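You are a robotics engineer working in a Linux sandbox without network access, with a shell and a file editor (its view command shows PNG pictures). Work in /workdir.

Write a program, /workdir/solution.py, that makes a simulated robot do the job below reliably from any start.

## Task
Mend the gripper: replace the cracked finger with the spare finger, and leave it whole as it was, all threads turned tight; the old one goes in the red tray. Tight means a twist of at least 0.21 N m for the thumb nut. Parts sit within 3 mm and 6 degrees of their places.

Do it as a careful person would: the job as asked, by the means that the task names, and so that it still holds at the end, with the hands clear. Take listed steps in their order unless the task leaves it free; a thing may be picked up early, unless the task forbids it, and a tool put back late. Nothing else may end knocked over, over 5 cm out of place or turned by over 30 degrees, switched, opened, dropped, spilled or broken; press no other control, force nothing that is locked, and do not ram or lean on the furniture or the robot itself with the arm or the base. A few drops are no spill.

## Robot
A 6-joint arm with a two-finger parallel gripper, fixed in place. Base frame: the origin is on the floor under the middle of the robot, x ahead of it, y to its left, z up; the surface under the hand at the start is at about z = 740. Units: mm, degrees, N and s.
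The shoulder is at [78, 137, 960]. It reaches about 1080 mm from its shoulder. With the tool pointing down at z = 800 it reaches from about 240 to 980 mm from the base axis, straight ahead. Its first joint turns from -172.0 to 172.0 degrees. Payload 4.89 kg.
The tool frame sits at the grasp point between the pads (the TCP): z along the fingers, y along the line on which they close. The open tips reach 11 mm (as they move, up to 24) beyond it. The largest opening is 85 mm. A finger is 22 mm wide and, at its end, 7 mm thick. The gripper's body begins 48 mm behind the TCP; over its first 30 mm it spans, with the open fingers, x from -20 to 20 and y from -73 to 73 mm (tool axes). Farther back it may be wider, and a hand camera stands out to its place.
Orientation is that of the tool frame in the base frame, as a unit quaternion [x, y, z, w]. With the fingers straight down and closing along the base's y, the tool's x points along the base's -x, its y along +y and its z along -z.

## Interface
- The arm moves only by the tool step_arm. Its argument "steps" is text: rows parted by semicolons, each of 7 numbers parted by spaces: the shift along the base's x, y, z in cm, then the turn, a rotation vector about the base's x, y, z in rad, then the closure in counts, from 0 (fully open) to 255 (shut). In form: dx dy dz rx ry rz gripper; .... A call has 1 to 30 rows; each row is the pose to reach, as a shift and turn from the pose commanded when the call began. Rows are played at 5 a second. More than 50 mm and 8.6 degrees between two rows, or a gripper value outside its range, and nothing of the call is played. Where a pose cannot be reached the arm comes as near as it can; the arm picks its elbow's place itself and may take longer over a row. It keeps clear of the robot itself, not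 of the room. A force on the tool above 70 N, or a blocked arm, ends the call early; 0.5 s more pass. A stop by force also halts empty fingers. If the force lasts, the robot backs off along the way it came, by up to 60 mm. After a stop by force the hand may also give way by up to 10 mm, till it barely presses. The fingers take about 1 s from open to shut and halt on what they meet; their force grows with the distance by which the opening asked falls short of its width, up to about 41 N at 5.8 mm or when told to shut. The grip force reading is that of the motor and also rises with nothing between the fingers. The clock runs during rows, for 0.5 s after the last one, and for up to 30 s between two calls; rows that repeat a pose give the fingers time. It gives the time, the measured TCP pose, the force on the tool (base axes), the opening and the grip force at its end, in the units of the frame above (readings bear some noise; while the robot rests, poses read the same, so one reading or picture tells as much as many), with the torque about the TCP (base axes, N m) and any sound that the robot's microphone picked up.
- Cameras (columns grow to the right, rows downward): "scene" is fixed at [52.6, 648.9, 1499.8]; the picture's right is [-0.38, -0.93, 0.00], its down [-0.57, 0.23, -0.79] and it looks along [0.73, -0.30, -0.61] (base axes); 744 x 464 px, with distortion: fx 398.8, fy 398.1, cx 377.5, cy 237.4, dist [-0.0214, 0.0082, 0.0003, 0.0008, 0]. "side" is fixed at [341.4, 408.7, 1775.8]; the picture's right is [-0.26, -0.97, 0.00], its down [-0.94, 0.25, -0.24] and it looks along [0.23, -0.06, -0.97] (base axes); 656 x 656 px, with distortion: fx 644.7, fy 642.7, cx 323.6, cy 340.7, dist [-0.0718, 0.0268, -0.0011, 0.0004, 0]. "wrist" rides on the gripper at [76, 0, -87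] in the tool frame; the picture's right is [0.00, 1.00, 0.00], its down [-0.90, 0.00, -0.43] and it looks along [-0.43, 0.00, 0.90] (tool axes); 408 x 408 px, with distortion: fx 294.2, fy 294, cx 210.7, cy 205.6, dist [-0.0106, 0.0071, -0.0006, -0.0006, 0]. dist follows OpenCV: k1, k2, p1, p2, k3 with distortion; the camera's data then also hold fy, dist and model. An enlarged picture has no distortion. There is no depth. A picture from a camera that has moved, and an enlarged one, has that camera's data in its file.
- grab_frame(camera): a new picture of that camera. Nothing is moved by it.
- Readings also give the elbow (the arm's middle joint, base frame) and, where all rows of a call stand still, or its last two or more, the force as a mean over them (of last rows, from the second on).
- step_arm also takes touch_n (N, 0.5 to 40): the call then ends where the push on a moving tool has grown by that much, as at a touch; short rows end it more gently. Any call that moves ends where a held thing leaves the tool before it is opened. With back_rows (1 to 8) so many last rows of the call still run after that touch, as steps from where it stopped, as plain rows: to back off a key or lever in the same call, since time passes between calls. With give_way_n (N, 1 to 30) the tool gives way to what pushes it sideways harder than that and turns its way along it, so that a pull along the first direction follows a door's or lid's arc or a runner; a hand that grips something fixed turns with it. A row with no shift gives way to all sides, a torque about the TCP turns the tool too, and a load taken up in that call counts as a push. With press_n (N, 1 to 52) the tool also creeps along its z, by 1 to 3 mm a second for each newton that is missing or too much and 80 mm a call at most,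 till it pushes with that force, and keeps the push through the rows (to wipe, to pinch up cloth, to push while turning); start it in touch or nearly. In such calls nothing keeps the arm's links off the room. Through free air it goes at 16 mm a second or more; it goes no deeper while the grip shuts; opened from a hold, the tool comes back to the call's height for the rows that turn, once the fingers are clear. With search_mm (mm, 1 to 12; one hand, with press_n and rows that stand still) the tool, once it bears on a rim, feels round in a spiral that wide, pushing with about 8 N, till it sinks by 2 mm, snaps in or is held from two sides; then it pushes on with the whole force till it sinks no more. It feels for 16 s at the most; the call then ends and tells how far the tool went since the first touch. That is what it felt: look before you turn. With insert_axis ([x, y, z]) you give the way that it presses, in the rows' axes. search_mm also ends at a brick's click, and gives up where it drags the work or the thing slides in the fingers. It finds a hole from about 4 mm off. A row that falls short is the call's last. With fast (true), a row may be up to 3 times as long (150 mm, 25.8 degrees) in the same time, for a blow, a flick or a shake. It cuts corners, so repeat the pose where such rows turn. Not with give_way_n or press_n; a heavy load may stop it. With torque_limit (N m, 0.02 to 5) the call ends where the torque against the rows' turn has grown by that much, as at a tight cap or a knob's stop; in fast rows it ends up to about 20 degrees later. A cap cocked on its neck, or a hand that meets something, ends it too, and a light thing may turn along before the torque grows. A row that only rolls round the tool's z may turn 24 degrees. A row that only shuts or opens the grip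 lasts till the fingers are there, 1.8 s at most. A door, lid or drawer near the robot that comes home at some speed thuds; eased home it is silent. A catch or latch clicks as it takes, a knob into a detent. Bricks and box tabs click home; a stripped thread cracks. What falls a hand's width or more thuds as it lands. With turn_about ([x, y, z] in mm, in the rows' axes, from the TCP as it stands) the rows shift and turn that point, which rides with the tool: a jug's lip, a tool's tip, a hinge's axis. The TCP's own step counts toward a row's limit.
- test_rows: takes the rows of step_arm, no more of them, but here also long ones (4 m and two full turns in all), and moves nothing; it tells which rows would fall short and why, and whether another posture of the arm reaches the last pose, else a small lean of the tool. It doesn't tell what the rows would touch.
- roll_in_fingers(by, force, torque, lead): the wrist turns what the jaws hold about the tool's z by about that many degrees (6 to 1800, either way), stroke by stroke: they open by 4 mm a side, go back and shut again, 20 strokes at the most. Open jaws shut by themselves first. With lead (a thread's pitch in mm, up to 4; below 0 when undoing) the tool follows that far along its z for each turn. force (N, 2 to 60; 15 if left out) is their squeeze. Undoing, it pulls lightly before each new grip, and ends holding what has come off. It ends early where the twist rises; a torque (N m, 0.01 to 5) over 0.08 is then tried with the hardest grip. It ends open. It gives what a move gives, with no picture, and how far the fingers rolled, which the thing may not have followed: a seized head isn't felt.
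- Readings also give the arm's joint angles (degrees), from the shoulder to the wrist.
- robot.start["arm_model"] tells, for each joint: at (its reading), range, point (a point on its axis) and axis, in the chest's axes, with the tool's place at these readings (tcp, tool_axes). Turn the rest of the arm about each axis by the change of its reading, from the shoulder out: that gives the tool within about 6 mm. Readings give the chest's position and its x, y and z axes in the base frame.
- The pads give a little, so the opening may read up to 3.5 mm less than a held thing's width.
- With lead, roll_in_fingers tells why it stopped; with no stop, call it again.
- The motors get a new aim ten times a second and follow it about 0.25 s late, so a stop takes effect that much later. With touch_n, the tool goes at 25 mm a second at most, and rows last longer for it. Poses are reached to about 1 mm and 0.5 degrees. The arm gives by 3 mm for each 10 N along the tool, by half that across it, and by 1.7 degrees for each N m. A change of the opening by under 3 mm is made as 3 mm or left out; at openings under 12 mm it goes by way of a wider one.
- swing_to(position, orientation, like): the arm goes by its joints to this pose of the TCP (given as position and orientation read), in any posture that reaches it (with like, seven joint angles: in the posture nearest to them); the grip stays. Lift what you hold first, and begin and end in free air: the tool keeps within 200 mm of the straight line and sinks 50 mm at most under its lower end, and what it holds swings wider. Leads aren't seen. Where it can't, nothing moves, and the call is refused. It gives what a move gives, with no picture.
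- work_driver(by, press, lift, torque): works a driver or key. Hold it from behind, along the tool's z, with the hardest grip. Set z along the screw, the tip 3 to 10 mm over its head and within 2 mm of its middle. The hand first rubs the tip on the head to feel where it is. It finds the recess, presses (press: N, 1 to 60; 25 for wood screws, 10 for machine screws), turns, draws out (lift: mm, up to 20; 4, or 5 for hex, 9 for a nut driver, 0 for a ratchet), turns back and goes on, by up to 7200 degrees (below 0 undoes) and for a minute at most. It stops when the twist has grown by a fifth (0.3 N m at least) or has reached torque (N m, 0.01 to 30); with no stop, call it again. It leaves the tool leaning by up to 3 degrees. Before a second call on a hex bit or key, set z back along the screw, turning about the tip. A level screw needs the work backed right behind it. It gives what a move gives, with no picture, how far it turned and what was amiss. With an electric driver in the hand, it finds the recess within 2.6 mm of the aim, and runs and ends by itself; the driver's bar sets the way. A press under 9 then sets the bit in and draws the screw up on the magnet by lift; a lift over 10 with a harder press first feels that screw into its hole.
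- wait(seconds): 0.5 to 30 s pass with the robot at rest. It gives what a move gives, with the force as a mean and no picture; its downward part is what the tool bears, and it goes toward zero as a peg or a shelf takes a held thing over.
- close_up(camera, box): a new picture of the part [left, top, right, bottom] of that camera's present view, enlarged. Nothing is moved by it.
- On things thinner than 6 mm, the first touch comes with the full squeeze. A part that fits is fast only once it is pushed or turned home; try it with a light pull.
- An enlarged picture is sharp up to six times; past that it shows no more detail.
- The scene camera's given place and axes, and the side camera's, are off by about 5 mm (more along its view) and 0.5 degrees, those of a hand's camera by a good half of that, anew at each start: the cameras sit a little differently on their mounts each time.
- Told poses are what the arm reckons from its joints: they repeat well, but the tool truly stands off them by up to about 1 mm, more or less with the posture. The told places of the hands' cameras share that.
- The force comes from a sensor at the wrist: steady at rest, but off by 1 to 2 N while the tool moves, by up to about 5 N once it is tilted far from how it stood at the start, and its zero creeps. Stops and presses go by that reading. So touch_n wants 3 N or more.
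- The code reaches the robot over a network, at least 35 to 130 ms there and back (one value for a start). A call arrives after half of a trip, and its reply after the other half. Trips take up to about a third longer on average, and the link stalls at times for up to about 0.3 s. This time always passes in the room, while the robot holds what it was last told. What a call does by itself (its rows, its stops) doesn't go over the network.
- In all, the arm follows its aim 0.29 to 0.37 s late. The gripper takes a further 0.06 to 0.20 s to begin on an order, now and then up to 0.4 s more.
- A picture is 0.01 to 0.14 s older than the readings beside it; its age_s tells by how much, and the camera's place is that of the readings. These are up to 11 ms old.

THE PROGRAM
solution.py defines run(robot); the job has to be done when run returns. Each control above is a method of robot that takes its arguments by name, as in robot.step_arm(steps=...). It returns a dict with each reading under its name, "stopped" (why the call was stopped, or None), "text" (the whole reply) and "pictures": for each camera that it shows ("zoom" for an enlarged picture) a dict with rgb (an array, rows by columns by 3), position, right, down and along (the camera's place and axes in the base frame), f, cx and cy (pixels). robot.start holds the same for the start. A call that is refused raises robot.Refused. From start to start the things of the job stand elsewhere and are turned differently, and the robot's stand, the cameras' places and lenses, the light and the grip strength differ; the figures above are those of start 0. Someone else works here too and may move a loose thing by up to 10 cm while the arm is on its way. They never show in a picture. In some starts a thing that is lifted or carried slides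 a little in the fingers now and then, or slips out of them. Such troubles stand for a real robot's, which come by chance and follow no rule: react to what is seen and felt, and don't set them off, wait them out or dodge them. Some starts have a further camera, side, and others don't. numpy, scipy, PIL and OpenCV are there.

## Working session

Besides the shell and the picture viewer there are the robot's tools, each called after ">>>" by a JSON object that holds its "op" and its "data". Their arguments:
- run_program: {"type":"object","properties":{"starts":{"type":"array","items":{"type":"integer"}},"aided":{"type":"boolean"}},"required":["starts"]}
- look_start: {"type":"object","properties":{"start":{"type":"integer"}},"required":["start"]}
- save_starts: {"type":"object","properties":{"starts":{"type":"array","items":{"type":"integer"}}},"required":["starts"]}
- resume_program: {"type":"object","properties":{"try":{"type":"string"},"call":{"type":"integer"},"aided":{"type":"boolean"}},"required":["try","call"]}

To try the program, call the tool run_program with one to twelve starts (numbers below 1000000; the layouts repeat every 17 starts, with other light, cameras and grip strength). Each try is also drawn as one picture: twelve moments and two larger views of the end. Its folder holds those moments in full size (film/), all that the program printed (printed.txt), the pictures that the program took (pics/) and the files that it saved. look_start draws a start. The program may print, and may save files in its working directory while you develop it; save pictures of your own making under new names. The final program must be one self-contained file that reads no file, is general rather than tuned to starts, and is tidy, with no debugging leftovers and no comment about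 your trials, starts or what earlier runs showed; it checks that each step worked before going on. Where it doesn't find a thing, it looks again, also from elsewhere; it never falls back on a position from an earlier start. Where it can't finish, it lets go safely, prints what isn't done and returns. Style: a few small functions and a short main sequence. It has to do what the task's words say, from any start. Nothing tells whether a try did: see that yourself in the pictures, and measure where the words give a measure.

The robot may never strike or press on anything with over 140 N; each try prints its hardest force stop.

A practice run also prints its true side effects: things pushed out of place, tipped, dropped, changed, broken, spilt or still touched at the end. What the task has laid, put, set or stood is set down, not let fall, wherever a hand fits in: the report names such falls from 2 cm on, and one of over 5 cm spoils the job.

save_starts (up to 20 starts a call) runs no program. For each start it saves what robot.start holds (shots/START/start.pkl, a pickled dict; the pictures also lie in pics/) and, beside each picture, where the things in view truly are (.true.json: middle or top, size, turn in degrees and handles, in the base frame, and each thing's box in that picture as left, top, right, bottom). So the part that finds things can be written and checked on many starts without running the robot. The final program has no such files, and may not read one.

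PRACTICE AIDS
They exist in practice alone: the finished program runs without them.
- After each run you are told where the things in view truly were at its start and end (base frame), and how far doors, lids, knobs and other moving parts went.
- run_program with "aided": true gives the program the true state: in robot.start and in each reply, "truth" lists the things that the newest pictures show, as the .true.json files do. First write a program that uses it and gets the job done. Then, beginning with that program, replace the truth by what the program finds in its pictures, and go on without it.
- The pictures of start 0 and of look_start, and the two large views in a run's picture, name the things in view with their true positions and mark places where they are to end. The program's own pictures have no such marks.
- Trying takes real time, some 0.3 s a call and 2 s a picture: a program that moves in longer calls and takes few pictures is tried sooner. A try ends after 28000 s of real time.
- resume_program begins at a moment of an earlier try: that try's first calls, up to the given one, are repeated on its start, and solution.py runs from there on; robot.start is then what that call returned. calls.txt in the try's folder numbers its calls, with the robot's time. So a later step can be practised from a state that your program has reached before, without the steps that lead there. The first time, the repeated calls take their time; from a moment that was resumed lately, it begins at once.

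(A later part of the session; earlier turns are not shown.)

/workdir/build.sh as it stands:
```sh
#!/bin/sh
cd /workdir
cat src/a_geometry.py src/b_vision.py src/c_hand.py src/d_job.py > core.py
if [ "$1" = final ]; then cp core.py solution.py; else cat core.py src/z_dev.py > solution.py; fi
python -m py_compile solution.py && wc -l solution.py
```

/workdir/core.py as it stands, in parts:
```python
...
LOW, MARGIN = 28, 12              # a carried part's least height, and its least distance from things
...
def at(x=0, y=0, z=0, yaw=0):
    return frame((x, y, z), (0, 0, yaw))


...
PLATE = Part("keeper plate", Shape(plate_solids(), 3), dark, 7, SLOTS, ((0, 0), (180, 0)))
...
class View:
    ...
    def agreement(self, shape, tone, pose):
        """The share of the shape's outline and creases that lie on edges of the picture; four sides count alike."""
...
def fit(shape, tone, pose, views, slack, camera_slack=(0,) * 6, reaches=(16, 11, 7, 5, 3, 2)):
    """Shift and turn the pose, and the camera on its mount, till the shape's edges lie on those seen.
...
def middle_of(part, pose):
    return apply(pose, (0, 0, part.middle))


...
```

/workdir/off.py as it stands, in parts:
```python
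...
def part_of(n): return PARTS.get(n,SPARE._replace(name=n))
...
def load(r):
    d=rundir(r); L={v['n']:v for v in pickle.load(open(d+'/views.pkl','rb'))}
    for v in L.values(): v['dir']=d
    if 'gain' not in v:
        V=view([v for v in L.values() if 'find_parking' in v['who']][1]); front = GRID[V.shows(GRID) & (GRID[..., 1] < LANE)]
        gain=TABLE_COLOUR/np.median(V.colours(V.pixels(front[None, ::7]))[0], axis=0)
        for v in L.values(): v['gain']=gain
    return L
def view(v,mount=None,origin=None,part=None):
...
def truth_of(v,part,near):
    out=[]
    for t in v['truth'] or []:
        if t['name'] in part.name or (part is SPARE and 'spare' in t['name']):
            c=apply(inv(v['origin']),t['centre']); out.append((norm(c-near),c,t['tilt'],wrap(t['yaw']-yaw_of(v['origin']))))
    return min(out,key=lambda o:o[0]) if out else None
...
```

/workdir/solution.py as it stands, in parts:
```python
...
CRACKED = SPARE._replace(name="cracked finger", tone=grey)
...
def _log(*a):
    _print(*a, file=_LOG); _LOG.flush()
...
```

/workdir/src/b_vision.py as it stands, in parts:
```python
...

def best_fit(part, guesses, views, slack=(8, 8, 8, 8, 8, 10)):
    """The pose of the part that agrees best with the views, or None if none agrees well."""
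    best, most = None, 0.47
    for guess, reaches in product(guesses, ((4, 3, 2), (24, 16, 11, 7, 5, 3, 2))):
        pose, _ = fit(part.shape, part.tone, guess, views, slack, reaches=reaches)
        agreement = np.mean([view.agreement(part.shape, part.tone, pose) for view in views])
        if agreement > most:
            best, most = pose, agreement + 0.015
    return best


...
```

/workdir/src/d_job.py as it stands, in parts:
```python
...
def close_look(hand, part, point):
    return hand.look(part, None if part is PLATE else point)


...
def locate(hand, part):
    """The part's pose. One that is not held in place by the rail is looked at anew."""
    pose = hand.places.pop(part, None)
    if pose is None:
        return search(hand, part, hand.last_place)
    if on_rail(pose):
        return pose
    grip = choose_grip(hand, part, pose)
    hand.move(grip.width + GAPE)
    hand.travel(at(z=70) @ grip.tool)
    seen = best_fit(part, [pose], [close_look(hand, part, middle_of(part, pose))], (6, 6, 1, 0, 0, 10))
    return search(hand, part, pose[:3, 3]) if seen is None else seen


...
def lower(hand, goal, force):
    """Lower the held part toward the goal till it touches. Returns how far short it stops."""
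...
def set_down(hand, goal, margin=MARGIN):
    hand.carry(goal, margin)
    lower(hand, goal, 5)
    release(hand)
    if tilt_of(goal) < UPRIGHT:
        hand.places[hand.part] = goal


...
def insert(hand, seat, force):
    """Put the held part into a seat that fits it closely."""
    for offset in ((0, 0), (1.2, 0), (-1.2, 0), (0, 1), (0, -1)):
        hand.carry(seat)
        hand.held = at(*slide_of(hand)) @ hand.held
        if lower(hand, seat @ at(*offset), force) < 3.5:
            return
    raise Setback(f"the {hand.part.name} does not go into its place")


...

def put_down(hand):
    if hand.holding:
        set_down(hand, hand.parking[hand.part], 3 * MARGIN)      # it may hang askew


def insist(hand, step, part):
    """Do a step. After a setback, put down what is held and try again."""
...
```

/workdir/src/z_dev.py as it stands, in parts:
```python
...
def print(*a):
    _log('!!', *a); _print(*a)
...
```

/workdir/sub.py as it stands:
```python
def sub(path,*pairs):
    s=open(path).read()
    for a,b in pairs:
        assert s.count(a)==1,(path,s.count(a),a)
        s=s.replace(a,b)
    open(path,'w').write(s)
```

```bash
cd /workdir && for s in 13 4; do echo == $s; sed -n '/>> refit/,$p' runs/031_start$s/log.txt | grep -A12 "<< grasp" | grep -v "^>>\|^<<\|grab_frame" | cut -c1-200 | head -40; done; echo; for s in 102 105 110; do sed -n '/>> refit/,$p' runs/029_start$s/log.txt | grep -B2 -A6 "<< grasp" | head -9 | cut -c1-200; done
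```

```text
== 13
    fit keeper plate [-64.84 -263.15 -0.49 | yaw -179.94 zx -0.04 zy -0.33] tilt 0 agree [0.91] (1.3s) truth centre [  -0.09 -264.06    7.  ] yaw 0 tilt 0 z [ 0. 14.]
!! Setback: the keeper plate is not gripped at its middle.
305 t817 set_down/carry/move r8  [-0.29 -261.16 82.10 | yaw -179.86 zx 0.23 zy -0.34] F[0.0, 0.5, -2.0] M[-0.05, -0.12, 0.0] w47.9 g37  
306 t818 lower/align/move r2  [0.10 -259.56 82.50 | yaw -179.86 zx -0.34 zy 0.11] F[-0.3, 0.4, -2.0] M[-0.05, -0.14, -0.01] w47.9 g36  
307 t819 lower/align/move r2  [-0.10 -259.76 82.40 | yaw 179.68 zx 0.11 zy 0.11] F[0.0, 0.4, -2.1] M[-0.05, -0.1, 0.0] w47.9 g36  
308 t825 set_down/lower/move r27 {'touch_n': 5} [-1.00 -259.76 25.10 | yaw 179.68 zx 0.00 zy 0.11] F[-0.6, 0.3, -1.8] M[-0.03, -0.19, 0.01] w47.9 g37 STOP stopped in row 26: the force on the tool chan
309 t828 set_down/release/move r6  [-0.19 -259.96 69.90 | yaw 179.68 zx 0.00 zy 0.11] F[0.4, 0.8, -0.7] M[-0.11, 0.05, -0.01] w63.6 g0  
--
    fit keeper plate [-11.99 -259.58 -0.37 | yaw -179.93 zx -0.28 zy 0.01] tilt 0 agree [0.91] (1.4s) truth centre [  52.91 -260.04    7.  ] yaw 0 tilt 0 z [ 0. 14.]
363 t944 insert/carry/move r24  [-0.09 -0.06 144.70 | yaw -179.87 zx -0.34 zy -0.46] F[-0.3, 0.6, -1.6] M[-0.09, -0.18, 0.0] w47.9 g39  
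    fit keeper plate [-0.36 0.28 120.06 | yaw -179.93 zx -0.25 zy -0.46] tilt 1 agree [0.9] (1.5s) truth centre [ 64.81  -0.04 128.  ] yaw 0 tilt 0 z [120. 135.]
365 t946 lower/align/move r2  [-0.29 -0.56 145.30 | yaw 179.68 zx -0.23 zy 0.12] F[-0.3, 0.9, -1.7] M[-0.12, -0.18, 0.0] w47.9 g39  
366 t947 lower/align/move r2  [0.31 -0.26 145.70 | yaw -179.98 zx 0.23 zy 0.11] F[-0.2, 0.8, -1.8] M[-0.12, -0.15, -0.01] w47.9 g39  
--
    fit keeper plate [-0.03 -259.07 -0.60 | yaw 179.89 zx -0.12 zy 0.01] tilt 0 agree [0.91] (1.4s) truth centre [  64.9  -259.04    7.  ] yaw 0 tilt 0 z [ 0. 14.]
446 t1125 insert/carry/move r24  [0.21 -0.16 144.70 | yaw 179.79 zx 0.23 zy -0.00] F[-0.3, 1.2, -2.5] M[-0.15, -0.17, -0.01] w47.9 g38  
    fit keeper plate [-0.28 -0.04 120.01 | yaw 179.86 zx 0.22 zy 0.00] tilt 0 agree [0.92] (1.4s) truth centre [ 64.81  -0.04 128.  ] yaw 0 tilt 0 z [120. 135.]
448 t1128 lower/align/move r2  [0.01 -0.06 145.00 | yaw 179.79 zx 0.11 zy -0.00] F[-0.4, 1.1, -2.4] M[-0.15, -0.19, -0.02] w47.9 g39  
449 t1129 lower/align/move r2  [-0.09 -0.06 145.60 | yaw -179.64 zx -0.11 zy -0.11] F[-0.1, 1.2, -2.3] M[-0.15, -0.15, 0.0] w47.9 g39  
--
    fit keeper plate [0.19 -260.77 -0.45 | yaw -179.74 zx -0.14 zy 0.00] tilt 0 agree [0.9] (0.9s) truth centre [  64.91 -261.04    7.  ] yaw 0 tilt 0 z [ 0. 14.]
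529 t1304 insert/carry/move r24  [-0.19 -0.16 144.80 | yaw -179.86 zx 0.23 zy -0.23] F[-0.8, 1.1, -2.0] M[-0.15, -0.25, 0.01] w47.9 g39  
    fit keeper plate [-0.36 0.09 119.75 | yaw -179.77 zx 0.13 zy -0.27] tilt 0 agree [0.91] (1.4s) truth centre [ 64.81  -0.04 127.  ] yaw 0 tilt 0 z [120. 135.]
531 t1306 lower/align/move r2  [-0.49 -0.26 145.20 | yaw -179.86 zx -0.23 zy 0.23] F[-0.4, 1.3, -1.9] M[-0.18, -0.2, 0.01] w47.9 g38  
532 t1308 lower/align/move r2  [0.61 -0.06 145.60 | yaw 179.56 zx 0.23 zy -0.34] F[-1.0, 0.6, -2.1] M[-0.07, -0.27, 0.0] w47.9 g39  
--
    fit keeper plate [0.54 -260.10 -0.61 | yaw -179.91 zx -0.20 zy 0.33] tilt 0 agree [0.91] (1.1s) truth centre [  65.91 -260.04    7.  ] yaw 0 tilt 0 z [ 0. 14.]
612 t1481 insert/carry/move r24  [0.41 -0.06 145.00 | yaw -179.75 zx -0.23 zy -0.00] F[-0.5, 0.7, -1.7] M[-0.09, -0.2, -0.01] w47.9 g39  
    fit keeper plate [-0.38 0.10 119.90 | yaw -179.80 zx -0.20 zy -0.07] tilt 0 agree [0.89] (1.2s) truth centre [ 64.81  -0.04 128.  ] yaw 0 tilt 0 z [120. 135.]
614 t1484 lower/align/move r2  [0.21 -0.06 145.40 | yaw -179.75 zx -0.23 zy -0.12] F[-0.5, 0.8, -2.0] M[-0.09, -0.21, 0.01] w47.9 g38  
615 t1485 lower/align/move r2  [-0.89 -0.56 145.90 | yaw 179.68 zx -0.00 zy -0.11] F[-0.6, 0.6, -1.7] M[-0.07, -0.21, 0.0] w47.9 g39  
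--
    fit keeper plate [-0.04 -259.82 -0.60 | yaw -179.73 zx -0.06 zy -0.11] tilt 0 agree [0.91] (0.9s) truth centre [  64.91 -260.04    7.  ] yaw 0 tilt 0 z [ 0. 14.]
695 t1658 insert/carry/move r24  [0.21 -0.06 144.90 | yaw -179.87 zx -0.00 zy -0.00] F[-0.8, 1.4, -2.2] M[-0.19, -0.25, 0.01] w47.9 g39  
    fit keeper plate [-0.93 0.07 119.96 | yaw -179.78 zx -0.08 zy -0.02] tilt 0 agree [0.91] (0.9s) truth centre [ 64.81  -0.04 128.  ] yaw 0 tilt 0 z [120. 135.]
697 t1661 lower/align/move r2  [0.21 -0.16 145.10 | yaw -179.87 zx -0.00 zy -0.00] F[-0.7, 1.4, -2.2] M[-0.19, -0.22, 0.01] w47.9 g38  
698 t1664 insert/lower/move r27 {'touch_n': 9} [0.21 0.04 119.50 | yaw -179.98 zx 0.46 zy -0.23] F[-0.7, 0.9, -2.0] M[-0.1, -0.18, 0.0] w47.9 g39 STOP stopped in row 13: the force on the tool changed 
--
    fit keeper plate [-0.63 -259.83 -0.48 | yaw -179.79 zx -0.08 zy -0.10] tilt 0 agree [0.91] (1.1s) truth centre [  64.91 -260.04    7.  ] yaw 0 tilt 0 z [ 0. 14.]
777 t1836 insert/carry/move r24  [0.81 0.24 144.40 | yaw -179.98 zx 0.11 zy -0.11] F[-0.8, 0.1, -2.1] M[-0.01, -0.23, 0.02] w47.9 g38  
== 4
    fit keeper plate [0.08 -258.51 -0.70 | yaw -179.75 zx 0.07 zy 0.04] tilt 0 agree [0.93] (1.6s) truth centre [   0.86 -258.97    7.  ] yaw -0 tilt 0 z [ 0. 14.]
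!! Setback: the keeper plate is not gripped at its middle.
355 t900 set_down/carry/move r3  [0.56 -259.67 52.30 | yaw 179.90 zx 0.08 zy -0.08] F[0.5, 0.8, -1.4] M[-0.11, 0.08, -0.03] w47.9 g36  
356 t900 lower/align/move r2  [0.36 -259.67 52.10 | yaw 179.98 zx 0.08 zy -0.08] F[0.6, 0.5, -1.4] M[-0.05, 0.08, -0.03] w47.9 g36  
357 t902 lower/align/move r2  [-0.75 -260.47 51.50 | yaw 179.90 zx 0.24 zy 0.40] F[0.4, 0.2, -1.2] M[0.0, 0.06, -0.01] w47.9 g36  
358 t905 set_down/lower/move r15 {'touch_n': 5} [-0.84 -259.77 23.80 | yaw 179.98 zx 0.32 zy 0.16] F[0.2, 0.4, -0.5] M[0.09, 0.03, -0.02] w47.9 g36 STOP stopped in row 14: the force on the tool change
359 t907 set_down/release/move r6  [-0.65 -260.37 68.50 | yaw 179.98 zx 0.00 zy 0.16] F[-0.2, 0.4, 0.4] M[-0.08, -0.02, -0.03] w63.5 g0  
--
    fit keeper plate [14.79 -259.67 -0.80 | yaw 179.63 zx 0.08 zy -0.26] tilt 0 agree [0.91] (1.1s) truth centre [  14.86 -259.97    7.  ] yaw -0 tilt 0 z [ 0. 14.]
413 t1018 insert/carry/move r24  [0.24 -0.47 145.90 | yaw 179.98 zx 0.24 zy -0.24] F[-0.9, 0.1, -1.6] M[-0.03, -0.14, -0.03] w47.9 g38  
    fit keeper plate [-0.04 -0.13 121.03 | yaw -179.79 zx 0.07 zy -0.20] tilt 0 agree [0.86] (1.3s) truth centre [ -0.06   0.03 129.  ] yaw -0 tilt 0 z [122. 136.]
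415 t1020 lower/align/move r2  [0.04 0.73 145.00 | yaw 179.98 zx -0.32 zy -0.16] F[-0.9, 0.0, -1.0] M[-0.01, -0.12, -0.02] w47.9 g37  
416 t1021 lower/align/move r2  [-0.06 -0.37 145.40 | yaw 179.98 zx 0.16 zy 0.32] F[-0.5, 0.1, -1.2] M[-0.03, -0.06, -0.02] w47.9 g38  
--
435 t1068 insert/carry/move r22  [-178.16 -0.41 119.90 | yaw 179.82 zx -0.00 zy 0.00] F[-0.7, 0.5, 0.2] M[-0.11, -0.12, -0.03] w27.7 g37  
436 close_up slide_of/close_look/look
    fit left thumb nut [-193.12 -0.09 93.86 | yaw 179.82 zx -0.17 zy 0.08] tilt 0 agree [0.95] (0.6s) truth centre [-194.06    0.1   103.  ] yaw 21 tilt 0 z [ 94. 112.]
437 t1070 lower/align/move r3  [-162.56 0.09 121.20 | yaw 179.82 zx -0.00 zy 0.00] F[-0.9, 0.9, 0.0] M[-0.15, -0.13, -0.01] w27.7 g37  
438 t1071 lower/align/move r2  [-163.36 0.19 119.60 | yaw -179.70 zx -0.16 zy -0.00] F[-0.9, 0.5, 0.1] M[-0.09, -0.13, -0.03] w27.7 g36  
439 t1074 insert/lower/move r12 {'touch_n': 5} [-162.36 0.09 99.50 | yaw -179.70 zx -0.16 zy -0.00] F[-0.4, 0.0, 0.8] M[-0.06, -0.03, -0.02] w27.7 g37 STOP stopped in row 10: the force on the tool cha
440 t1076 screw_on/run_down/move r8  [-170.86 -10.11 99.40 | yaw 125.00 zx -0.22 zy -0.43] F[7.8, 2.4, -1.2] M[-0.21, -0.08, 0.39] w27.7 g37  
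--
537 t1307 insert/carry/move r21  [178.24 0.67 120.20 | yaw -179.86 zx 0.16 zy 0.00] F[-0.4, 0.5, 0.5] M[-0.11, -0.09, -0.03] w27.7 g37  
538 close_up slide_of/close_look/look
    fit right thumb nut [176.86 0.85 93.59 | yaw -179.86 zx 0.18 zy 0.08] tilt 0 agree [0.91] (0.5s) truth centre [176.94   0.97 103.  ] yaw 22 tilt 0 z [ 94. 112.]
539 t1308 lower/align/move r2  [178.54 -0.63 120.10 | yaw -179.86 zx 0.16 zy 0.00] F[-0.4, 0.6, 0.5] M[-0.12, -0.07, -0.04] w27.7 g37  
540 t1310 lower/align/move r2  [177.24 0.57 120.60 | yaw -179.86 zx 0.16 zy 0.00] F[-0.9, 0.8, 0.5] M[-0.15, -0.15, -0.03] w27.7 g37  
541 t1312 insert/lower/move r12 {'touch_n': 5} [177.24 0.57 108.00 | yaw -179.86 zx 0.16 zy 0.00] F[-0.1, 0.0, 1.2] M[-0.06, -0.06, -0.01] w27.7 g37 STOP stopped in row 8: the force on the tool change
542 t1313 insert/carry/move r2  [178.24 -0.33 120.20 | yaw 179.66 zx -0.32 zy 0.00] F[-0.7, 0.3, -0.2] M[-0.08, -0.1, -0.04] w27.7 g37  

216 t610 fetch/grasp/move r22 {'touch_n': 8} [0.25 -259.26 24.20 | yaw -179.78 zx 0.08 zy 0.24] F[0.2, 0.1, 0.3] M[0.0, 0.04, 0.01] w61.2 g0  
217 t611 fetch/grasp/move r2  [0.25 -259.26 24.20 | yaw -179.78 zx 0.08 zy 0.24] F[0.7, 0.4, 0.2] M[0.02, 0.01, 0.01] w48.1 g37  
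<< grasp [0.00 0.00 24.16 | yaw -0.00 zx 0.00 zy -0.00]
218 t619 insert/carry/move r24  [-0.19 0.45 144.40 | yaw -179.78 zx 0.16 zy 0.32] F[-0.4, -0.1, -1.8] M[0.01, -0.06, 0.0] w48.1 g37  
>> allow_for_slide [] real 676
219 grab_frame allow_for_slide/close_look/look
    fit keeper plate [-0.55 0.47 114.32 | yaw -179.78 zx 0.12 zy 0.35] tilt 0 agree [0.89] (1.0s) 
<< allow_for_slide [0.00 0.00 30.08 | yaw -0.00 zx 0.00 zy -0.00]
>> lower ['[0.00 0.00 62.00 | yaw 180.00 zx 0.00 zy 0.00]', ''] real 678
211 t608 fetch/grasp/move r22 {'touch_n': 8} [-0.58 -259.38 24.30 | yaw 179.97 zx -0.32 zy 0.16] F[-0.7, 0.2, 0.5] M[-0.04, -0.08, 0.0] w61.2 g0  
212 t610 fetch/grasp/move r2  [-0.58 -259.38 24.50 | yaw 179.97 zx -0.32 zy 0.16] F[-0.6, 0.2, 0.6] M[0.09, -0.04, 0.04] w47.9 g32  
<< grasp [-0.00 0.00 24.16 | yaw 0.00 zx -0.00 zy 0.00]
213 t617 insert/carry/move r24  [-0.24 -0.88 145.20 | yaw -179.87 zx -0.49 zy -0.16] F[-1.0, -0.5, -2.9] M[0.05, -0.13, -0.01] w47.9 g32  
>> allow_for_slide [] real 650
214 grab_frame allow_for_slide/close_look/look
    fit keeper plate [-0.36 -0.57 120.35 | yaw -179.83 zx -0.32 zy -0.09] tilt 0 agree [0.82] (3.0s) 
<< allow_for_slide [-0.00 0.00 24.16 | yaw 0.00 zx -0.00 zy 0.00]
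>> lower ['[0.00 0.00 62.00 | yaw 180.00 zx 0.00 zy 0.00]', ''] real 654
211 t622 fetch/grasp/move r22 {'touch_n': 8} [-1.53 -260.46 24.40 | yaw 0.66 zx 0.30 zy 0.13] F[0.4, -0.1, 0.1] M[-0.01, 0.08, 0.01] w60.8 g0  
212 t624 fetch/grasp/move r2  [-1.60 -260.53 24.20 | yaw 0.66 zx -0.45 zy -0.19] F[-0.5, 0.6, 1.5] M[0.01, 0.09, -0.03] w48.0 g38  
<< grasp [0.00 0.00 24.16 | yaw 0.00 zx 0.00 zy 0.00]
213 t631 insert/carry/move r24  [-0.03 -0.24 145.50 | yaw 0.19 zx 0.17 zy -0.19] F[-0.4, -0.3, -2.2] M[0.01, -0.04, 0.0] w48.0 g38  
>> allow_for_slide [] real 679
214 grab_frame allow_for_slide/close_look/look
    fit keeper plate [0.53 -0.03 120.96 | yaw 0.31 zx 0.44 zy -0.22] tilt 0 agree [0.9] (1.4s) 
<< allow_for_slide [0.00 0.00 24.16 | yaw 0.00 zx 0.00 zy 0.00]
>> lower ['[0.00 0.00 62.00 | yaw 0.00 zx 0.00 zy 0.00]', ''] real 681
```

```bash
cd /workdir && for s in 15 16; do echo == $s; grep -v "^[0-9]* t[0-9]* \|grab_frame\|close_up\|is_seated\|fit finger" runs/031_start$s/log.txt | grep "keeper\|lower\|!!\|slide_of\|STALE\|trays" | cut -c1-200 | head -60; done
```

```text
== 15
    trays ['None', '[235.09 -115.38 0.00 | yaw 2.20 zx 0.00 zy 0.00]']
>> lower ['[-110.00 -166.00 0.00 | yaw 180.00 zx 0.00 zy 0.00]', ''] real 235
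<< lower -0.10000000000002984
>> lower ['[110.00 -166.00 0.00 | yaw 180.00 zx 0.00 zy 0.00]', ''] real 372
<< lower -7.105427357601002e-15
>> take_off ['keeper plate'] real 381
>> grasp ['keeper plate', '[0.00 0.00 62.00 | yaw 180.00 zx 0.00 zy 0.00]', '[0.00 0.00 86.16 | yaw -0.00 zx 0.00 zy 0.00]', ''] real 382
!! Setback: the keeper plate did not get to its place.
>> take_off ['keeper plate'] real 414
>> search ['keeper plate', ''] real 414
    fit keeper plate [0.06 -0.79 61.35 | yaw -179.84 zx -0.01 zy -0.06] tilt 0 agree [0.78 0.86 0.77] (4.7s) truth centre [-0.11 -1.34 69.  ] yaw 0 tilt 0 z [62. 76.]
    trays ['[-194.68 33.79 0.00 | yaw 120.96 zx 0.00 zy 0.00]', '[233.41 -115.34 0.00 | yaw 2.29 zx 0.00 zy 0.00]']
>> grasp ['keeper plate', '[0.06 -0.79 61.35 | yaw -179.84 zx -0.01 zy -0.06]', '[0.06 -0.81 85.49 | yaw 0.16 zx 0.01 zy 0.06]', ''] real 449
>> lower ['[0.00 -260.00 0.00 | yaw 180.00 zx 0.00 zy 0.00]', ''] real 473
<< lower -0.4375535853668815
## STALE tray 54 -2
>> slide_of [] real 522
<< slide_of [-0. -0.  0.]
>> lower ['[-132.41 48.19 4.00 | yaw 91.33 zx 0.00 zy 0.00]', ''] real 524
<< lower 16.80000000000006
>> slide_of [] real 542
<< slide_of [-0.  0.  0.]
>> lower ['[-132.43 49.39 4.00 | yaw 91.33 zx 0.00 zy 0.00]', ''] real 544
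<< lower 16.80000000000006
>> slide_of [] real 556
<< slide_of [-0. -0.  0.]
>> lower ['[-132.38 46.99 4.00 | yaw 91.33 zx 0.00 zy 0.00]', ''] real 558
<< lower 16.80000000000006
>> slide_of [] real 570
<< slide_of [-0. -0.  0.]
>> lower ['[-133.40 48.17 4.00 | yaw 91.33 zx 0.00 zy 0.00]', ''] real 572
<< lower 16.80000000000006
>> slide_of [] real 584
<< slide_of [-0. -0.  0.]
>> lower ['[-131.41 48.21 4.00 | yaw 91.33 zx 0.00 zy 0.00]', ''] real 586
<< lower 16.80000000000006
!! Setback: the cracked finger does not go into its place.
>> lower ['[0.00 -150.00 0.00 | yaw 180.00 zx 0.00 zy 0.00]', ''] real 611
<< lower 0.40000000000008384
>> slide_of [] real 669
<< slide_of [-0. -0.  0.]
>> lower ['[-197.13 52.31 4.00 | yaw 91.33 zx 0.00 zy 0.00]', ''] real 671
<< lower 0.40000000000009095
## STALE spare finger -16 24
!! Setback: the spare finger could not be gripped.
    trays ['[-195.97 34.45 0.00 | yaw 121.33 zx 0.00 zy 0.00]', '[234.95 -114.75 0.00 | yaw 2.39 zx 0.00 zy 0.00]']
>> slide_of [] real 798
<< slide_of [-0. -0.  0.]
>> lower ['[65.00 0.00 52.00 | yaw 180.00 zx 0.00 zy 0.00]', ''] real 800
<< lower -0.4999999999998863
>> refit ['keeper plate'] real 817
>> put_on ['keeper plate'] real 874
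    fit keeper plate [0.28 -260.21 -0.25 | yaw 179.96 zx 0.00 zy 0.00] tilt 0 agree [0.9] (0.5s) truth centre [  -0.03 -261.34    7.  ] yaw 0 tilt 0 z [ 0. 14.]
## STALE keeper plate 66 0
>> grasp ['keeper plate', '[66.66 -260.04 -0.25 | yaw 179.96 zx 0.00 zy 0.00]', '[66.66 -260.04 23.91 | yaw -0.04 zx 0.00 zy 0.00]', ''] real 879
>> slide_of [] real 889
    fit keeper plate [64.80 -259.66 -0.72 | yaw -179.88 zx -0.04 zy -0.24] tilt 0 agree [0.91] (1.5s) truth centre [  -0.03 -260.34    7.  ] yaw 0 tilt 0 z [ 0. 14.]
<< slide_of [-0. -0.  0.]
>> slide_of [] real 906
    fit keeper plate [-1.67 0.01 120.18 | yaw 180.00 zx 0.07 zy -0.54] tilt 1 agree [0.87] (1.3s) truth centre [-67.11  -0.36 128.  ] yaw 0 tilt 0 z [121. 135.]
== 16
    trays ['None', '[265.20 -98.60 0.00 | yaw 153.43 zx 0.00 zy 0.00]']
>> lower ['[-110.00 -166.00 0.00 | yaw 180.00 zx 0.00 zy 0.00]', ''] real 244
<< lower -0.7000000000000455
>> lower ['[110.00 -166.00 0.00 | yaw 180.00 zx 0.00 zy 0.00]', ''] real 386
<< lower 0.7000000000000526
>> take_off ['keeper plate'] real 395
>> grasp ['keeper plate', '[0.00 0.00 62.00 | yaw 180.00 zx 0.00 zy 0.00]', '[0.00 0.00 86.16 | yaw -0.00 zx 0.00 zy 0.00]', ''] real 395
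>> lower ['[0.00 -260.00 0.00 | yaw 180.00 zx 0.00 zy 0.00]', ''] real 416
<< lower -0.1572969314437529
## STALE tray 33 -50
>> slide_of [] real 472
<< slide_of [ 0. -0.  0.]
>> lower ['[-184.18 48.15 4.00 | yaw 84.09 zx 0.00 zy 0.00]', ''] real 474
<< lower -0.10000000000001563
## STALE spare finger -12 1
>> slide_of [] real 531
<< slide_of [11.44 -0.   -0.  ]
>> lower ['[65.00 0.00 52.00 | yaw 180.00 zx 0.00 zy 0.00]', ''] real 532
<< lower -0.20000000000004547
>> refit ['keeper plate'] real 552
>> put_on ['keeper plate'] real 610
    fit keeper plate [0.57 -259.91 -0.04 | yaw -179.98 zx 0.00 zy 0.00] tilt 0 agree [0.94] (0.2s) truth centre [   0.06 -260.03    7.  ] yaw 0 tilt 0 z [ 0. 14.]
## STALE keeper plate -83 -1
>> grasp ['keeper plate', '[-82.41 -261.04 -0.04 | yaw -179.98 zx 0.00 zy 0.00]', '[-82.41 -261.04 24.12 | yaw 0.02 zx 0.00 zy 0.00]', ''] real 615
>> slide_of [] real 623
    fit keeper plate [-65.10 -260.82 -0.08 | yaw -179.83 zx -0.09 zy -0.24] tilt 0 agree [0.86] (1.8s) truth centre [   0.06 -261.03    7.  ] yaw 0 tilt 0 z [ 0. 14.]
<< slide_of [17.08 -0.    0.  ]
!! Setback: the keeper plate is not gripped at its middle.
>> lower ['[0.00 -260.00 0.00 | yaw 180.00 zx 0.00 zy 0.00]', ''] real 633
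<< lower 1.0427030685562926
>> refit ['keeper plate'] real 649
>> put_on ['keeper plate'] real 696
    fit keeper plate [16.44 -259.85 0.40 | yaw -179.85 zx 0.00 zy 0.00] tilt 0 agree [0.61] (0.6s) truth centre [  81.06 -259.98    7.  ] yaw 0 tilt 0 z [ 0. 14.]
>> grasp ['keeper plate', '[16.44 -259.85 0.40 | yaw -179.85 zx 0.00 zy 0.00]', '[16.44 -259.85 24.56 | yaw 0.15 zx 0.00 zy 0.00]', ''] real 701
>> slide_of [] real 709
    fit keeper plate [16.24 -260.16 -0.16 | yaw -179.79 zx -0.20 zy 0.12] tilt 0 agree [0.92] (4.3s) truth centre [  81.06 -259.98    7.  ] yaw 0 tilt 0 z [ 0. 14.]
<< slide_of [ 0. -0.  0.]
>> slide_of [] real 732
    fit keeper plate [0.33 -0.04 120.26 | yaw -179.77 zx -0.15 zy -0.23] tilt 0 agree [0.86] (1.6s) truth centre [ 64.9    0.01 128.  ] yaw 0 tilt 0 z [120. 136.]
<< slide_of [ 0. -0.  0.]
>> lower ['[0.00 0.00 62.00 | yaw 180.00 zx 0.00 zy 0.00]', ''] real 735
<< lower 36.742703068556224
>> slide_of [] real 744
    fit keeper plate [0.32 0.12 116.32 | yaw 179.93 zx -0.22 zy -0.02] tilt 0 agree [0.52] (3.6s) truth centre [ 65.9    0.01 122.  ] yaw 0 tilt 5 z [ 99. 145.]
<< slide_of [-0.   -0.    4.52]
>> lower ['[-1.20 0.00 62.00 | yaw 180.00 zx 0.00 zy 0.00]', ''] real 749
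<< lower 26.421032987891152
>> slide_of [] real 761
    fit keeper plate [-1.64 0.04 121.09 | yaw 179.65 zx 0.30 zy -0.08] tilt 0 agree [0.5] (1.9s) truth centre [ 63.9    0.01 123.  ] yaw 0 tilt 8 z [ 89. 157.]
<< slide_of [-0. -0.  0.]
>> lower ['[1.20 -0.00 62.00 | yaw 180.00 zx 0.00 zy 0.00]', ''] real 765
<< lower 31.721032987891107
>> slide_of [] real 775
    fit keeper plate [-0.76 0.59 122.68 | yaw -179.84 zx 1.02 zy -0.03] tilt 1 agree [0.54] (1.4s) truth centre [ 64.9    0.01 125.  ] yaw 0 tilt 6 z [ 96. 155.]
<< slide_of [-0. -0. -0.]
>> lower ['[-0.00 -1.00 62.00 | yaw 180.00 zx 0.00 zy 0.00]', ''] real 777
<< lower 31.921032987891152
>> slide_of [] real 788
    fit keeper plate [-0.88 0.07 122.64 | yaw -179.75 zx 0.67 zy -0.34] tilt 1 agree [0.54] (1.5s) truth centre [ 64.9    0.01 126.  ] yaw 0 tilt 6 z [ 98. 153.]
<< slide_of [-0. -0. -0.]
```

```bash
cd /workdir && cat off.py; sed -n 1,40p e21.py; ls runs | tail -12; ls runs/031_start13 | head -20
```

```text
from core import *
import pickle,sys,time,glob
np.set_printoptions(precision=2,suppress=True,linewidth=200)
PARTS={p.name:p for p in (*NUTS,PLATE,SPARE,CRACKED,RED_TRAY,GREEN_TRAY,*STAND)}
def part_of(n): return PARTS.get(n,SPARE._replace(name=n))
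def pp(T): return 'None' if T is None else '[%.2f %.2f %.2f | yaw %.2f zx %.2f zy %.2f]' % (*T[:3, 3], yaw_of(T), np.degrees(np.arcsin(T[0, 2])), np.degrees(np.arcsin(T[1, 2])))
def rundir(r): return glob.glob('runs/%03d_start%s'%(int(str(r).split(':')[0]),(str(r)+':*').split(':')[1]))[0]
def load(r):
    d=rundir(r); L={v['n']:v for v in pickle.load(open(d+'/views.pkl','rb'))}
    for v in L.values(): v['dir']=d
    if 'gain' not in v:
        V=view([v for v in L.values() if 'find_parking' in v['who']][1]); front = GRID[V.shows(GRID) & (GRID[..., 1] < LANE)]
        gain=TABLE_COLOUR/np.median(V.colours(V.pixels(front[None, ::7]))[0], axis=0)
        for v in L.values(): v['gain']=gain
    return L
def view(v,mount=None,origin=None,part=None):
    pic=dict(v['pic'],rgb=cv2.imread(v['dir']+'/x_%03d.png'%v['n'])[:,:,::-1].copy())
    o=v['origin'] if origin is None else origin
    tool=inv(o)@v['origin']@v['tool']; B=Body(hand_shape(v['width']).planes[:-1]).placed(tool)
    A=Body()
    if part:
        P={part_of(n):q for n,q in {'rail':np.eye(4),'hub':np.eye(4),'foot':np.eye(4),**v['places']}.items() if n!=part.name}
        B=sum((p.shape.placed(q) for p,q in P.items()),B+LEAFLET); A=sum((p.shape.placed(q) for p,q in P.items() if p.tone is part.tone),A)
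    V=View(pic,tool@(v['mount'] if mount is None else mount),v.get('gain',1),B,A); V.rgb=pic['rgb']; V.tool=tool; return V
def fit_of(L,n):
    ks=list(L); i=ks.index(n)
    for j in range(3):
        if i+j<len(ks):
            for f in L[ks[i+j]].get('fits',[]):
                if f['views']>j: return f
def views_of(L,n,f):
    ks=list(L); i=ks.index(n); return [view(L[k],part=part_of(f['part'])) for k in ks[i+1-f['views']:i+1]]
def truth_of(v,part,near):
    out=[]
    for t in v['truth'] or []:
        if t['name'] in part.name or (part is SPARE and 'spare' in t['name']):
            c=apply(inv(v['origin']),t['centre']); out.append((norm(c-near),c,t['tilt'],wrap(t['yaw']-yaw_of(v['origin']))))
    return min(out,key=lambda o:o[0]) if out else None
def draw(V,part,pose,label='',size=612):
    k=size/V.rgb.shape[0]; im=cv2.resize(V.rgb[:,:,::-1],(size,size),interpolation=cv2.INTER_CUBIC)
    if pose is not None:
        pts,found,_,ok=V.match(part.shape,part.tone,pose,3,True)
        for u in V.pixels(apply(pose,pts)): cv2.circle(im,tuple((((u+.5)*k-.5)*8).astype(int)),8,(0,0,255),-1,cv2.LINE_AA,3)
    cv2.putText(im,label,(5,18),0,0.55,(0,255,255),2); return im
def sheet(ims,cols,path='v/a.png'):
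    ims=list(ims)
    while len(ims)%cols: ims.append(ims[0]*0)
    cv2.imwrite(path,np.vstack([np.hstack(ims[i:i+cols]) for i in range(0,len(ims),cols)]))
if __name__=='__main__':
    L=load(sys.argv[1]); size=int(sys.argv[2]); cols=int(sys.argv[3]); ims=[]
    for n in ([int(a) for a in sys.argv[4:]] or L):
        v=L[n]; f=fit_of(L,n); V=view(v,part=f and part_of(f['part']))
        ims.append(draw(V,f and PARTS[f['part']],f and (f['pose'] if f['pose'] is not None else f['guesses'][0]),'%d %s%s'%(n,v['who'].split('/')[-3],' FAIL' if f and f['pose'] is None else ''),size))
    sheet(ims,cols)
from off import *
C=[]
for d in sorted(glob.glob('runs/0[23][0-9]_start*')):
    r='%d:%s'%(int(d[5:8]),d.split('start')[1])
    try: L=load(r)
    except Exception as e: continue
    for n,v in L.items():
        for f in v.get('fits',[]):
            if len(f['guesses'])>5 and f['views']==3:
                part=part_of(f['part']); m=middle_of(part,f['guesses'][0]); t=truth_of(v,part,m)
                C.append(dict(r=r,n=n,part=f['part'],pos=bool(t and t[0]<(90 if part is PLATE else 35)),truth=t,pose=f['pose']))
pickle.dump(C,open('corpus.pkl','wb'))
import collections
print(collections.Counter((c['part'].split()[-2],c['pos'],c['pose'] is not None) for c in C))
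for c in C:
    if c['pos']!=(c['pose'] is not None): print(c['r'],c['n'],c['part'],c['pos'],c['truth'] and c['truth'][1:],pp(c['pose']))
030_start15
030_start16
030_start4
030_start7
031_start1
031_start12
031_start13
031_start14
031_start15
031_start16
031_start4
031_start7
calls.pkl
calls.txt
film
film.png
log.txt
pics
printed.txt
solution.py
views.pkl
x_004.png
x_005.png
x_007.png
x_009.png
x_012.png
x_014.png
x_017.png
x_019.png
x_021.png
x_024.png
x_026.png
```

```bash
cd /workdir && cat > e24.py <<'EOF'
from off import *
# agreement of the true plate pose against its one-window aliases, in single views
for d in sorted(glob.glob('runs/03[01]_start*')):
    r='%d:%s'%(int(d[5:8]),d.split('start')[1]); L=load(r); k=0
    for n,v in L.items():
        for f in v.get('fits',[]):
            if f['part']=='keeper plate' and f['views']==1 and f['pose'] is not None:
                t=truth_of(v,PLATE,f['pose'][:3,3])
                if not t or t[2]>1: continue
                k+=1
                if k>5: continue
                V=view(v,part=PLATE); off=round((t[1][0]-f['pose'][0,3])/65)*65
                true=at(off)@f['pose']
                ag=[]
                for x in (-130,-65,0,65,130):
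                    p,_=fit(PLATE.shape,dark,at(x)@true,[V],f['slack'],reaches=(4,3,2)); ag.append(V.agreement(PLATE.shape,dark,p))
                print(r,n,v['who'].split('/')[0],'tool-centre %.0f'%(V.tool[0,3]-t[1][0]),'z %.0f'%true[2,3],np.array(ag),'margin %.2f'%(ag[2]-max(ag[:2]+ag[3:])))
EOF
python e24.py
```

```text
30:1 259 locate tool-centre 1 z 0 [0.63 0.71 0.85 0.8  0.69] margin 0.05
30:1 267 allow_for_slide tool-centre 76 z 120 [0.61 0.68 0.86 0.86 0.86] margin -0.00
30:12 384 locate tool-centre 0 z -0 [0.63 0.83 0.88 0.7  0.67] margin 0.05
30:12 392 allow_for_slide tool-centre -13 z 120 [0.64 0.83 0.82 0.81 0.58] margin -0.00
30:13 232 locate tool-centre -0 z -0 [0.64 0.8  0.89 0.73 0.67] margin 0.09
30:13 240 allow_for_slide tool-centre -17 z 120 [0.37 0.47 0.46 0.46 0.42] margin -0.01
30:13 245 allow_for_slide tool-centre -17 z 120 [0.75 0.87 0.87 0.84 0.71] margin -0.00
30:14 237 locate tool-centre 0 z 0 [0.64 0.85 0.92 0.75 0.69] margin 0.06
30:14 245 allow_for_slide tool-centre -64 z 120 [0.84 0.9  0.91 0.65 0.49] margin 0.00
30:14 306 locate tool-centre -67 z 0 [0.63 0.65 0.95 0.67 0.56] margin 0.27
30:14 314 allow_for_slide tool-centre -64 z 120 [0.78 0.84 0.84 0.63 0.38] margin -0.00
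30:14 462 locate tool-centre -64 z 0 [0.64 0.66 0.95 0.45 0.22] margin 0.29
30:16 231 locate tool-centre 1 z -0 [0.65 0.83 0.94 0.75 0.68] margin 0.11
30:16 239 allow_for_slide tool-centre 17 z 120 [0.58 0.72 0.81 0.82 0.68] margin -0.01
30:4 317 locate tool-centre 2 z -0 [0.66 0.84 0.91 0.75 0.69] margin 0.07
30:4 325 allow_for_slide tool-centre 3 z 121 [0.57 0.73 0.81 0.82 0.65] margin -0.01
30:4 330 allow_for_slide tool-centre 3 z 120 [0.55 0.75 0.84 0.84 0.66] margin -0.00
30:7 206 locate tool-centre -0 z 0 [0.65 0.83 0.94 0.75 0.66] margin 0.11
30:7 214 allow_for_slide tool-centre -51 z 120 [0.81 0.89 0.89 0.72 0.56] margin 0.01
30:7 535 locate tool-centre -65 z 0 [0.63 0.66 0.95 0.67 0.56] margin 0.28
30:7 543 allow_for_slide tool-centre -65 z 120 [0.8  0.84 0.85 0.62 0.47] margin 0.01
30:7 617 locate tool-centre -65 z 0 [0.62 0.64 0.95 0.67 0.55] margin 0.28
31:1 296 locate tool-centre -0 z 1 [0.64 0.7  0.86 0.8  0.68] margin 0.05
31:1 303 slide_of tool-centre 16 z -0 [0.64 0.9  0.9  0.9  0.72] margin 0.01
31:1 354 locate tool-centre 16 z 0 [0.69 0.73 0.9  0.84 0.64] margin 0.06
31:1 361 slide_of tool-centre -1 z 0 [0.63 0.86 0.86 0.8  0.65] margin 0.00
31:1 363 slide_of tool-centre -1 z 121 [0.67 0.87 0.87 0.83 0.75] margin -0.00
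31:12 243 locate tool-centre -0 z -0 [0.65 0.85 0.88 0.71 0.68] margin 0.04
31:12 250 slide_of tool-centre -74 z -1 [0.93 0.92 0.93 0.58 0.47] margin 0.00
31:12 301 locate tool-centre -75 z -0 [0.59 0.61 0.91 0.65 0.59] margin 0.25
31:12 308 slide_of tool-centre -65 z -1 [0.83 0.89 0.89 0.62 0.46] margin 0.01
31:12 310 slide_of tool-centre -65 z 120 [0.77 0.83 0.84 0.6  0.47] margin 0.00
31:13 297 locate tool-centre 1 z -0 [0.64 0.8  0.91 0.74 0.68] margin 0.11
31:13 304 slide_of tool-centre -54 z -0 [0.83 0.91 0.92 0.7  0.47] margin 0.00
31:13 355 locate tool-centre -53 z 0 [0.57 0.67 0.95 0.68 0.6 ] margin 0.28
31:13 362 slide_of tool-centre -65 z -0 [0.85 0.91 0.92 0.61 0.49] margin 0.01
31:13 364 slide_of tool-centre -65 z 120 [0.85 0.9  0.9  0.67 0.53] margin -0.00
31:14 274 locate tool-centre -1 z 0 [0.62 0.81 0.9  0.73 0.67] margin 0.09
31:14 281 slide_of tool-centre -74 z 0 [0.91 0.9  0.9  0.55 0.29] margin -0.01
31:14 332 locate tool-centre -73 z 0 [0.6  0.62 0.93 0.67 0.58] margin 0.26
31:14 339 slide_of tool-centre -66 z 0 [0.87 0.89 0.89 0.6  0.45] margin -0.00
31:14 341 slide_of tool-centre -66 z 120 [0.8  0.85 0.85 0.62 0.44] margin 0.01
31:15 328 locate tool-centre -1 z -0 [0.63 0.81 0.89 0.74 0.66] margin 0.08
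31:15 335 slide_of tool-centre 67 z -1 [0.48 0.65 0.86 0.91 0.91] margin -0.05
31:15 337 slide_of tool-centre 67 z 120 [0.54 0.62 0.85 0.87 0.86] margin -0.01
31:15 411 locate tool-centre 67 z -0 [0.65 0.71 0.93 0.84 0.72] margin 0.09
31:15 418 slide_of tool-centre 65 z -1 [0.52 0.62 0.89 0.91 0.91] margin -0.02
31:16 210 locate tool-centre -0 z -0 [0.63 0.83 0.94 0.76 0.68] margin 0.11
31:16 217 slide_of tool-centre -82 z -0 [0.88 0.87 0.91 0.59 0.46] margin 0.03
31:16 268 locate tool-centre -80 z 0 [0.56 0.6  0.95 0.65 0.54] margin 0.29
31:16 275 slide_of tool-centre -65 z -0 [0.87 0.93 0.92 0.64 0.45] margin -0.00
31:16 277 slide_of tool-centre -65 z 120 [0.83 0.87 0.88 0.64 0.55] margin 0.01
31:4 347 locate tool-centre -1 z -0 [0.67 0.85 0.9  0.75 0.69] margin 0.05
31:4 354 slide_of tool-centre -16 z -1 [0.63 0.93 0.92 0.91 0.58] margin -0.01
31:4 405 locate tool-centre -15 z -0 [0.63 0.81 0.91 0.75 0.68] margin 0.10
31:4 412 slide_of tool-centre -0 z -1 [0.61 0.84 0.89 0.9  0.61] margin -0.01
31:4 414 slide_of tool-centre 0 z 121 [0.62 0.81 0.87 0.88 0.66] margin -0.00
31:7 312 locate tool-centre -1 z 0 [0.66 0.85 0.93 0.77 0.67] margin 0.08
31:7 318 slide_of tool-centre -27 z 0 [0.42 0.49 0.56 0.54 0.44] margin 0.02
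31:7 349 slide_of tool-centre 0 z -0 [0.65 0.85 0.9  0.9  0.63] margin 0.00
31:7 392 locate tool-centre -0 z 0 [0.66 0.84 0.93 0.78 0.67] margin 0.09
31:7 399 slide_of tool-centre -0 z -0 [0.66 0.84 0.89 0.89 0.63] margin -0.01
```

```bash
cd /workdir && cat > e25.py <<'EOF'
from off import *
import collections
R=collections.defaultdict(list)
for d in sorted(glob.glob('runs/029_start*')+glob.glob('runs/03[01]_start*')):
    r='%d:%s'%(int(d[5:8]),d.split('start')[1]); L=load(r)
    for n,v in L.items():
        for f in v.get('fits',[]):
            if f['views']==1 and v['who'].startswith('locate') and f['pose'] is not None:
                p=part_of(f['part']); V=view(v,part=p); t=truth_of(v,p,middle_of(p,f['pose']))
                ok=None if t is None else norm((t[1]-middle_of(p,f['pose']))[:2])<3
                R[p.name.split()[-2],ok].append(round(V.agreement(p.shape,p.tone,f['pose']),2))
for k,v in sorted(R.items(),key=str): print(k,len(v),[float(x) for x in sorted(v)[:12]],'max',max(v))
EOF
python e25.py
```

```text
('cracked', np.True_) 20 [0.78, 0.85, 0.85, 0.86, 0.89, 0.89, 0.89, 0.91, 0.92, 0.92, 0.92, 0.93] max 0.97
('keeper', None) 12 [0.88, 0.88, 0.88, 0.9, 0.91, 0.91, 0.92, 0.92, 0.93, 0.93, 0.94, 0.95] max 0.95
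('keeper', np.False_) 30 [0.61, 0.61, 0.61, 0.61, 0.61, 0.62, 0.62, 0.62, 0.63, 0.63, 0.63, 0.63] max 0.85
('keeper', np.True_) 18 [0.85, 0.85, 0.88, 0.88, 0.89, 0.9, 0.9, 0.9, 0.9, 0.91, 0.91, 0.91] max 0.94
('spare', None) 12 [0.78, 0.84, 0.86, 0.87, 0.91, 0.93, 0.93, 0.94, 0.95, 0.95, 0.96, 0.97] max 0.97
('spare', np.True_) 16 [0.82, 0.82, 0.83, 0.88, 0.88, 0.88, 0.93, 0.95, 0.95, 0.95, 0.95, 0.95] max 0.97
('thumb', None) 24 [0.84, 0.92, 0.93, 0.93, 0.93, 0.93, 0.93, 0.94, 0.94, 0.94, 0.94, 0.94] max 0.98
('thumb', np.True_) 16 [0.93, 0.93, 0.93, 0.93, 0.93, 0.93, 0.94, 0.95, 0.95, 0.95, 0.95, 0.95] max 0.96
```

```bash
cd /workdir && cat > ed11.py <<'EOF'
from sub import sub
sub('src/b_vision.py',
('''def best_fit(part, guesses, views, slack=(8, 8, 8, 8, 8, 10)):
    """The pose of the part that agrees best with the views, or None if none agrees well."""
    best, most = None, 0.47
''','''def best_fit(part, guesses, views, slack=(8, 8, 8, 8, 8, 10), least=0.47):
    """The pose of the part that agrees best with the views, or None if none has the least agreement."""
    best = None
'''),
('''        if agreement > most:
            best, most = pose, agreement + 0.015''','''        if agreement > least:
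            best, least = pose, agreement + 0.015'''))
sub('src/d_job.py',
('''    seen = best_fit(part, [pose], [close_look(hand, part, middle_of(part, pose))], (6, 6, 1, 0, 0, 10))
''','''    guesses = [pose @ at(x) for x in sorted(part.slides, key=abs)]      # the plate's windows all look alike
    seen = best_fit(part, guesses, [close_look(hand, part, middle_of(part, pose))], (6, 6, 1, 0, 0, 10), 0.72)
'''),
('''        if lower(hand, seat @ at(*offset), force) < 3.5:
            return
''','''        short = lower(hand, seat @ at(*offset), force)
        if short < 3.5:
            return
        if short > 22:      # too high for a near miss
            break
'''),
('''def put_down(hand):
    if hand.holding:
        set_down(hand, hand.parking[hand.part], 3 * MARGIN)      # it may hang askew
''','''def put_down(hand):
    """Park what is held. It may hang askew, so it is given more room and has to be found anew."""
    if hand.holding:
        set_down(hand, hand.parking[hand.part], 3 * MARGIN)
        hand.last_place = hand.places.pop(hand.part)[:3, 3]
'''))
EOF
python ed11.py && ./build.sh && timeout 500 python smoke.py 2>&1 | tail -3; cat smoke.py | head -60
```

```text
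1261 solution.py
364
>> search ['spare finger', ''] real 3;>> take_off ['left thumb nut'] real 10;>> take_off ['right thumb nut'] real 12;>> take_off ['keeper plate'] real 14;>> discard ['cracked finger'] real 16;>> tray_place ['[-230.00 0.00 0.00 | yaw;>> slide_of [] real 22;>> put_on ['spare finger'] real 22;>> slide_of [] real 25;>> put_on ['keeper plate'] real 27;>> slide_of [] real 27;>> slide_of [] real 29;>> screw_on ['left thumb nut'] real 30;>> slide_of [] real 32;>> tighten ['[-178.00 0.00 100.80 | yaw ;>> screw_on ['right thumb nut'] real 33;>> slide_of [] real 35;>> tighten ['[178.00 0.00 100.80 | yaw 1;The gripper is mended.
calls 232 sim 0.0 real 35
"""Run solution.py against a kinematic stand-in that hands back recorded pictures; fits are faked after calibration."""
import pickle,runpy,os,sys,numpy as np,tempfile
from scipy.spatial.transform import Rotation as Ro
C=pickle.load(open('/workdir/runs/012_start3/calls.pkl','rb')); os.chdir(tempfile.mkdtemp())
G={'__name__':'s'}; exec(compile(open('/workdir/solution.py').read(),'solution.py','exec'),G)
class R:
    start=C[0]; Refused=KeyError
    def __init__(s): s.n=0; s.r=dict(C[0]); s.k=0
    def step_arm(s,steps,**k):
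        rows=np.array([x.split() for x in steps.split(';')],float); assert len(rows)<=30
        d=np.diff(np.vstack([np.zeros(7),rows]),axis=0); assert np.linalg.norm(d[:,:3],axis=1).max()<=5
        l=rows[-1]; w=86-.337*l[6]; s.k+=1
        if l[6]>125 and l[6]!=getattr(s,'g',0) or (l[6]>125 and getattr(s,'c',0)): pass
        s.r=dict(s.r,position=list(np.add(s.r['position'],l[:3]*10)),orientation=list((Ro.from_rotvec(l[3:6])*Ro.from_quat(s.r['orientation'])).as_quat()),stopped=None,text='')
        h=G['_H'][0] if '_H' in G else None
        fr=sys._getframe(1); names=set()
        while fr: names.add(fr.f_code.co_name); fr=fr.f_back
        if w<getattr(s,'w',90)-15 and names&{'grasp','unscrew','run_down','tighten'} and w<40: s.c=1
        elif w>getattr(s,'w',90)+1: s.c=0
        s.w=w; s.r['gripper_width']=w+10*getattr(s,'c',0)
        if 'touch_n' in k and 'lower' in names: s.r['position'][2]+=8; s.r['stopped']='touch'
        if 'torque_limit' in k: s.r['stopped']='torque'
        s.r['moment']=[0,0,0.5 if ('torque_limit' in k or ('tighten' in names and len(rows)==2 and s.c)) else 0]
        return s.r
    def pic(s,kind):
        who={f.name for f in __import__('traceback').extract_stack()}
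        while s.n<24:
            s.n+=1
            if C[s.n][0]==kind: return C[s.n][1]
        return C[23 if kind=='grab_frame' else 17][1]
    def grab_frame(s,**k): return s.pic('grab_frame')
    def close_up(s,**k): return s.pic('close_up')
    def wait(s,**k): return s.r
    def swing_to(s,position,orientation,like): s.r=dict(s.r,position=position,orientation=orientation); return s.r
name='_best_fit' if '_best_fit' in G else 'best_fit'; real=G[name]
def fake(part,guesses,views,*a,**k): real(part,guesses[:1],views,*a,**k); return guesses[0]
G[name]=fake
G['clumps']=lambda part,views,place,real=G['clumps']: real(part,views,place)[:0]+([] if part is G['CRACKED'] and part in G['_H'][0].places and G['_H'][0].places[part][2,3]>40 else [G['at'](*place[:2],14)])
def survey(hand,part,place,real=G['survey']): v=real(hand,part,place); hand.places[G['RED_TRAY']]=G['at'](-230,0,0,20); return v
G['survey']=survey
if len(sys.argv)>1: exec(sys.argv[1],G)
G['run'](R())
if os.path.exists('log.txt'): os.system("grep -c . log.txt; grep -A30 Traceback log.txt | tail -8; grep '^>> [tdps]' log.txt | cut -c1-40 | tr '\\n' ';'")
```

```bash
cd /workdir && cat > x_move2.py <<'EOF'


# ---- development only: wrong beliefs before the last look (all parts) and after it (the plate)
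_DONE = set(); _RNG = []
def _shift(lo, hi):
    if not _RNG: _RNG.append(np.random.default_rng(int(abs(_H[0].origin[:2, 3]).sum() * 1000)))
    a, r = _RNG[0].uniform(0, 2 * np.pi), _RNG[0].uniform(lo, hi)
    return r * np.cos(a), r * np.sin(a)
_locate0 = locate
def locate(hand, part):
    first = part in hand.places and hand.places[part][2, 3] < 20 and part not in _DONE and part is not CRACKED
    if first:
        _DONE.add(part); x, y = _shift(8, 100)
        if part is PLATE: x, y = np.copysign(_RNG[0].uniform(20, 100), x), y / 8
        _log('## BELIEF', part.name, round(x), round(y)); hand.places[part] = at(x, y) @ hand.places[part]
    pose = _locate0(hand, part)
    if first and part is PLATE:
        x, y = _RNG[0].choice([-1, 1]) * _RNG[0].uniform(45, 85), _shift(0, 6)[0]
        _log('## STALE', part.name, round(x), round(y)); pose = at(x, y) @ pose
    return pose
EOF
./build.sh && cat x_move2.py >> solution.py && python -m py_compile solution.py
```

```text
1261 solution.py
```

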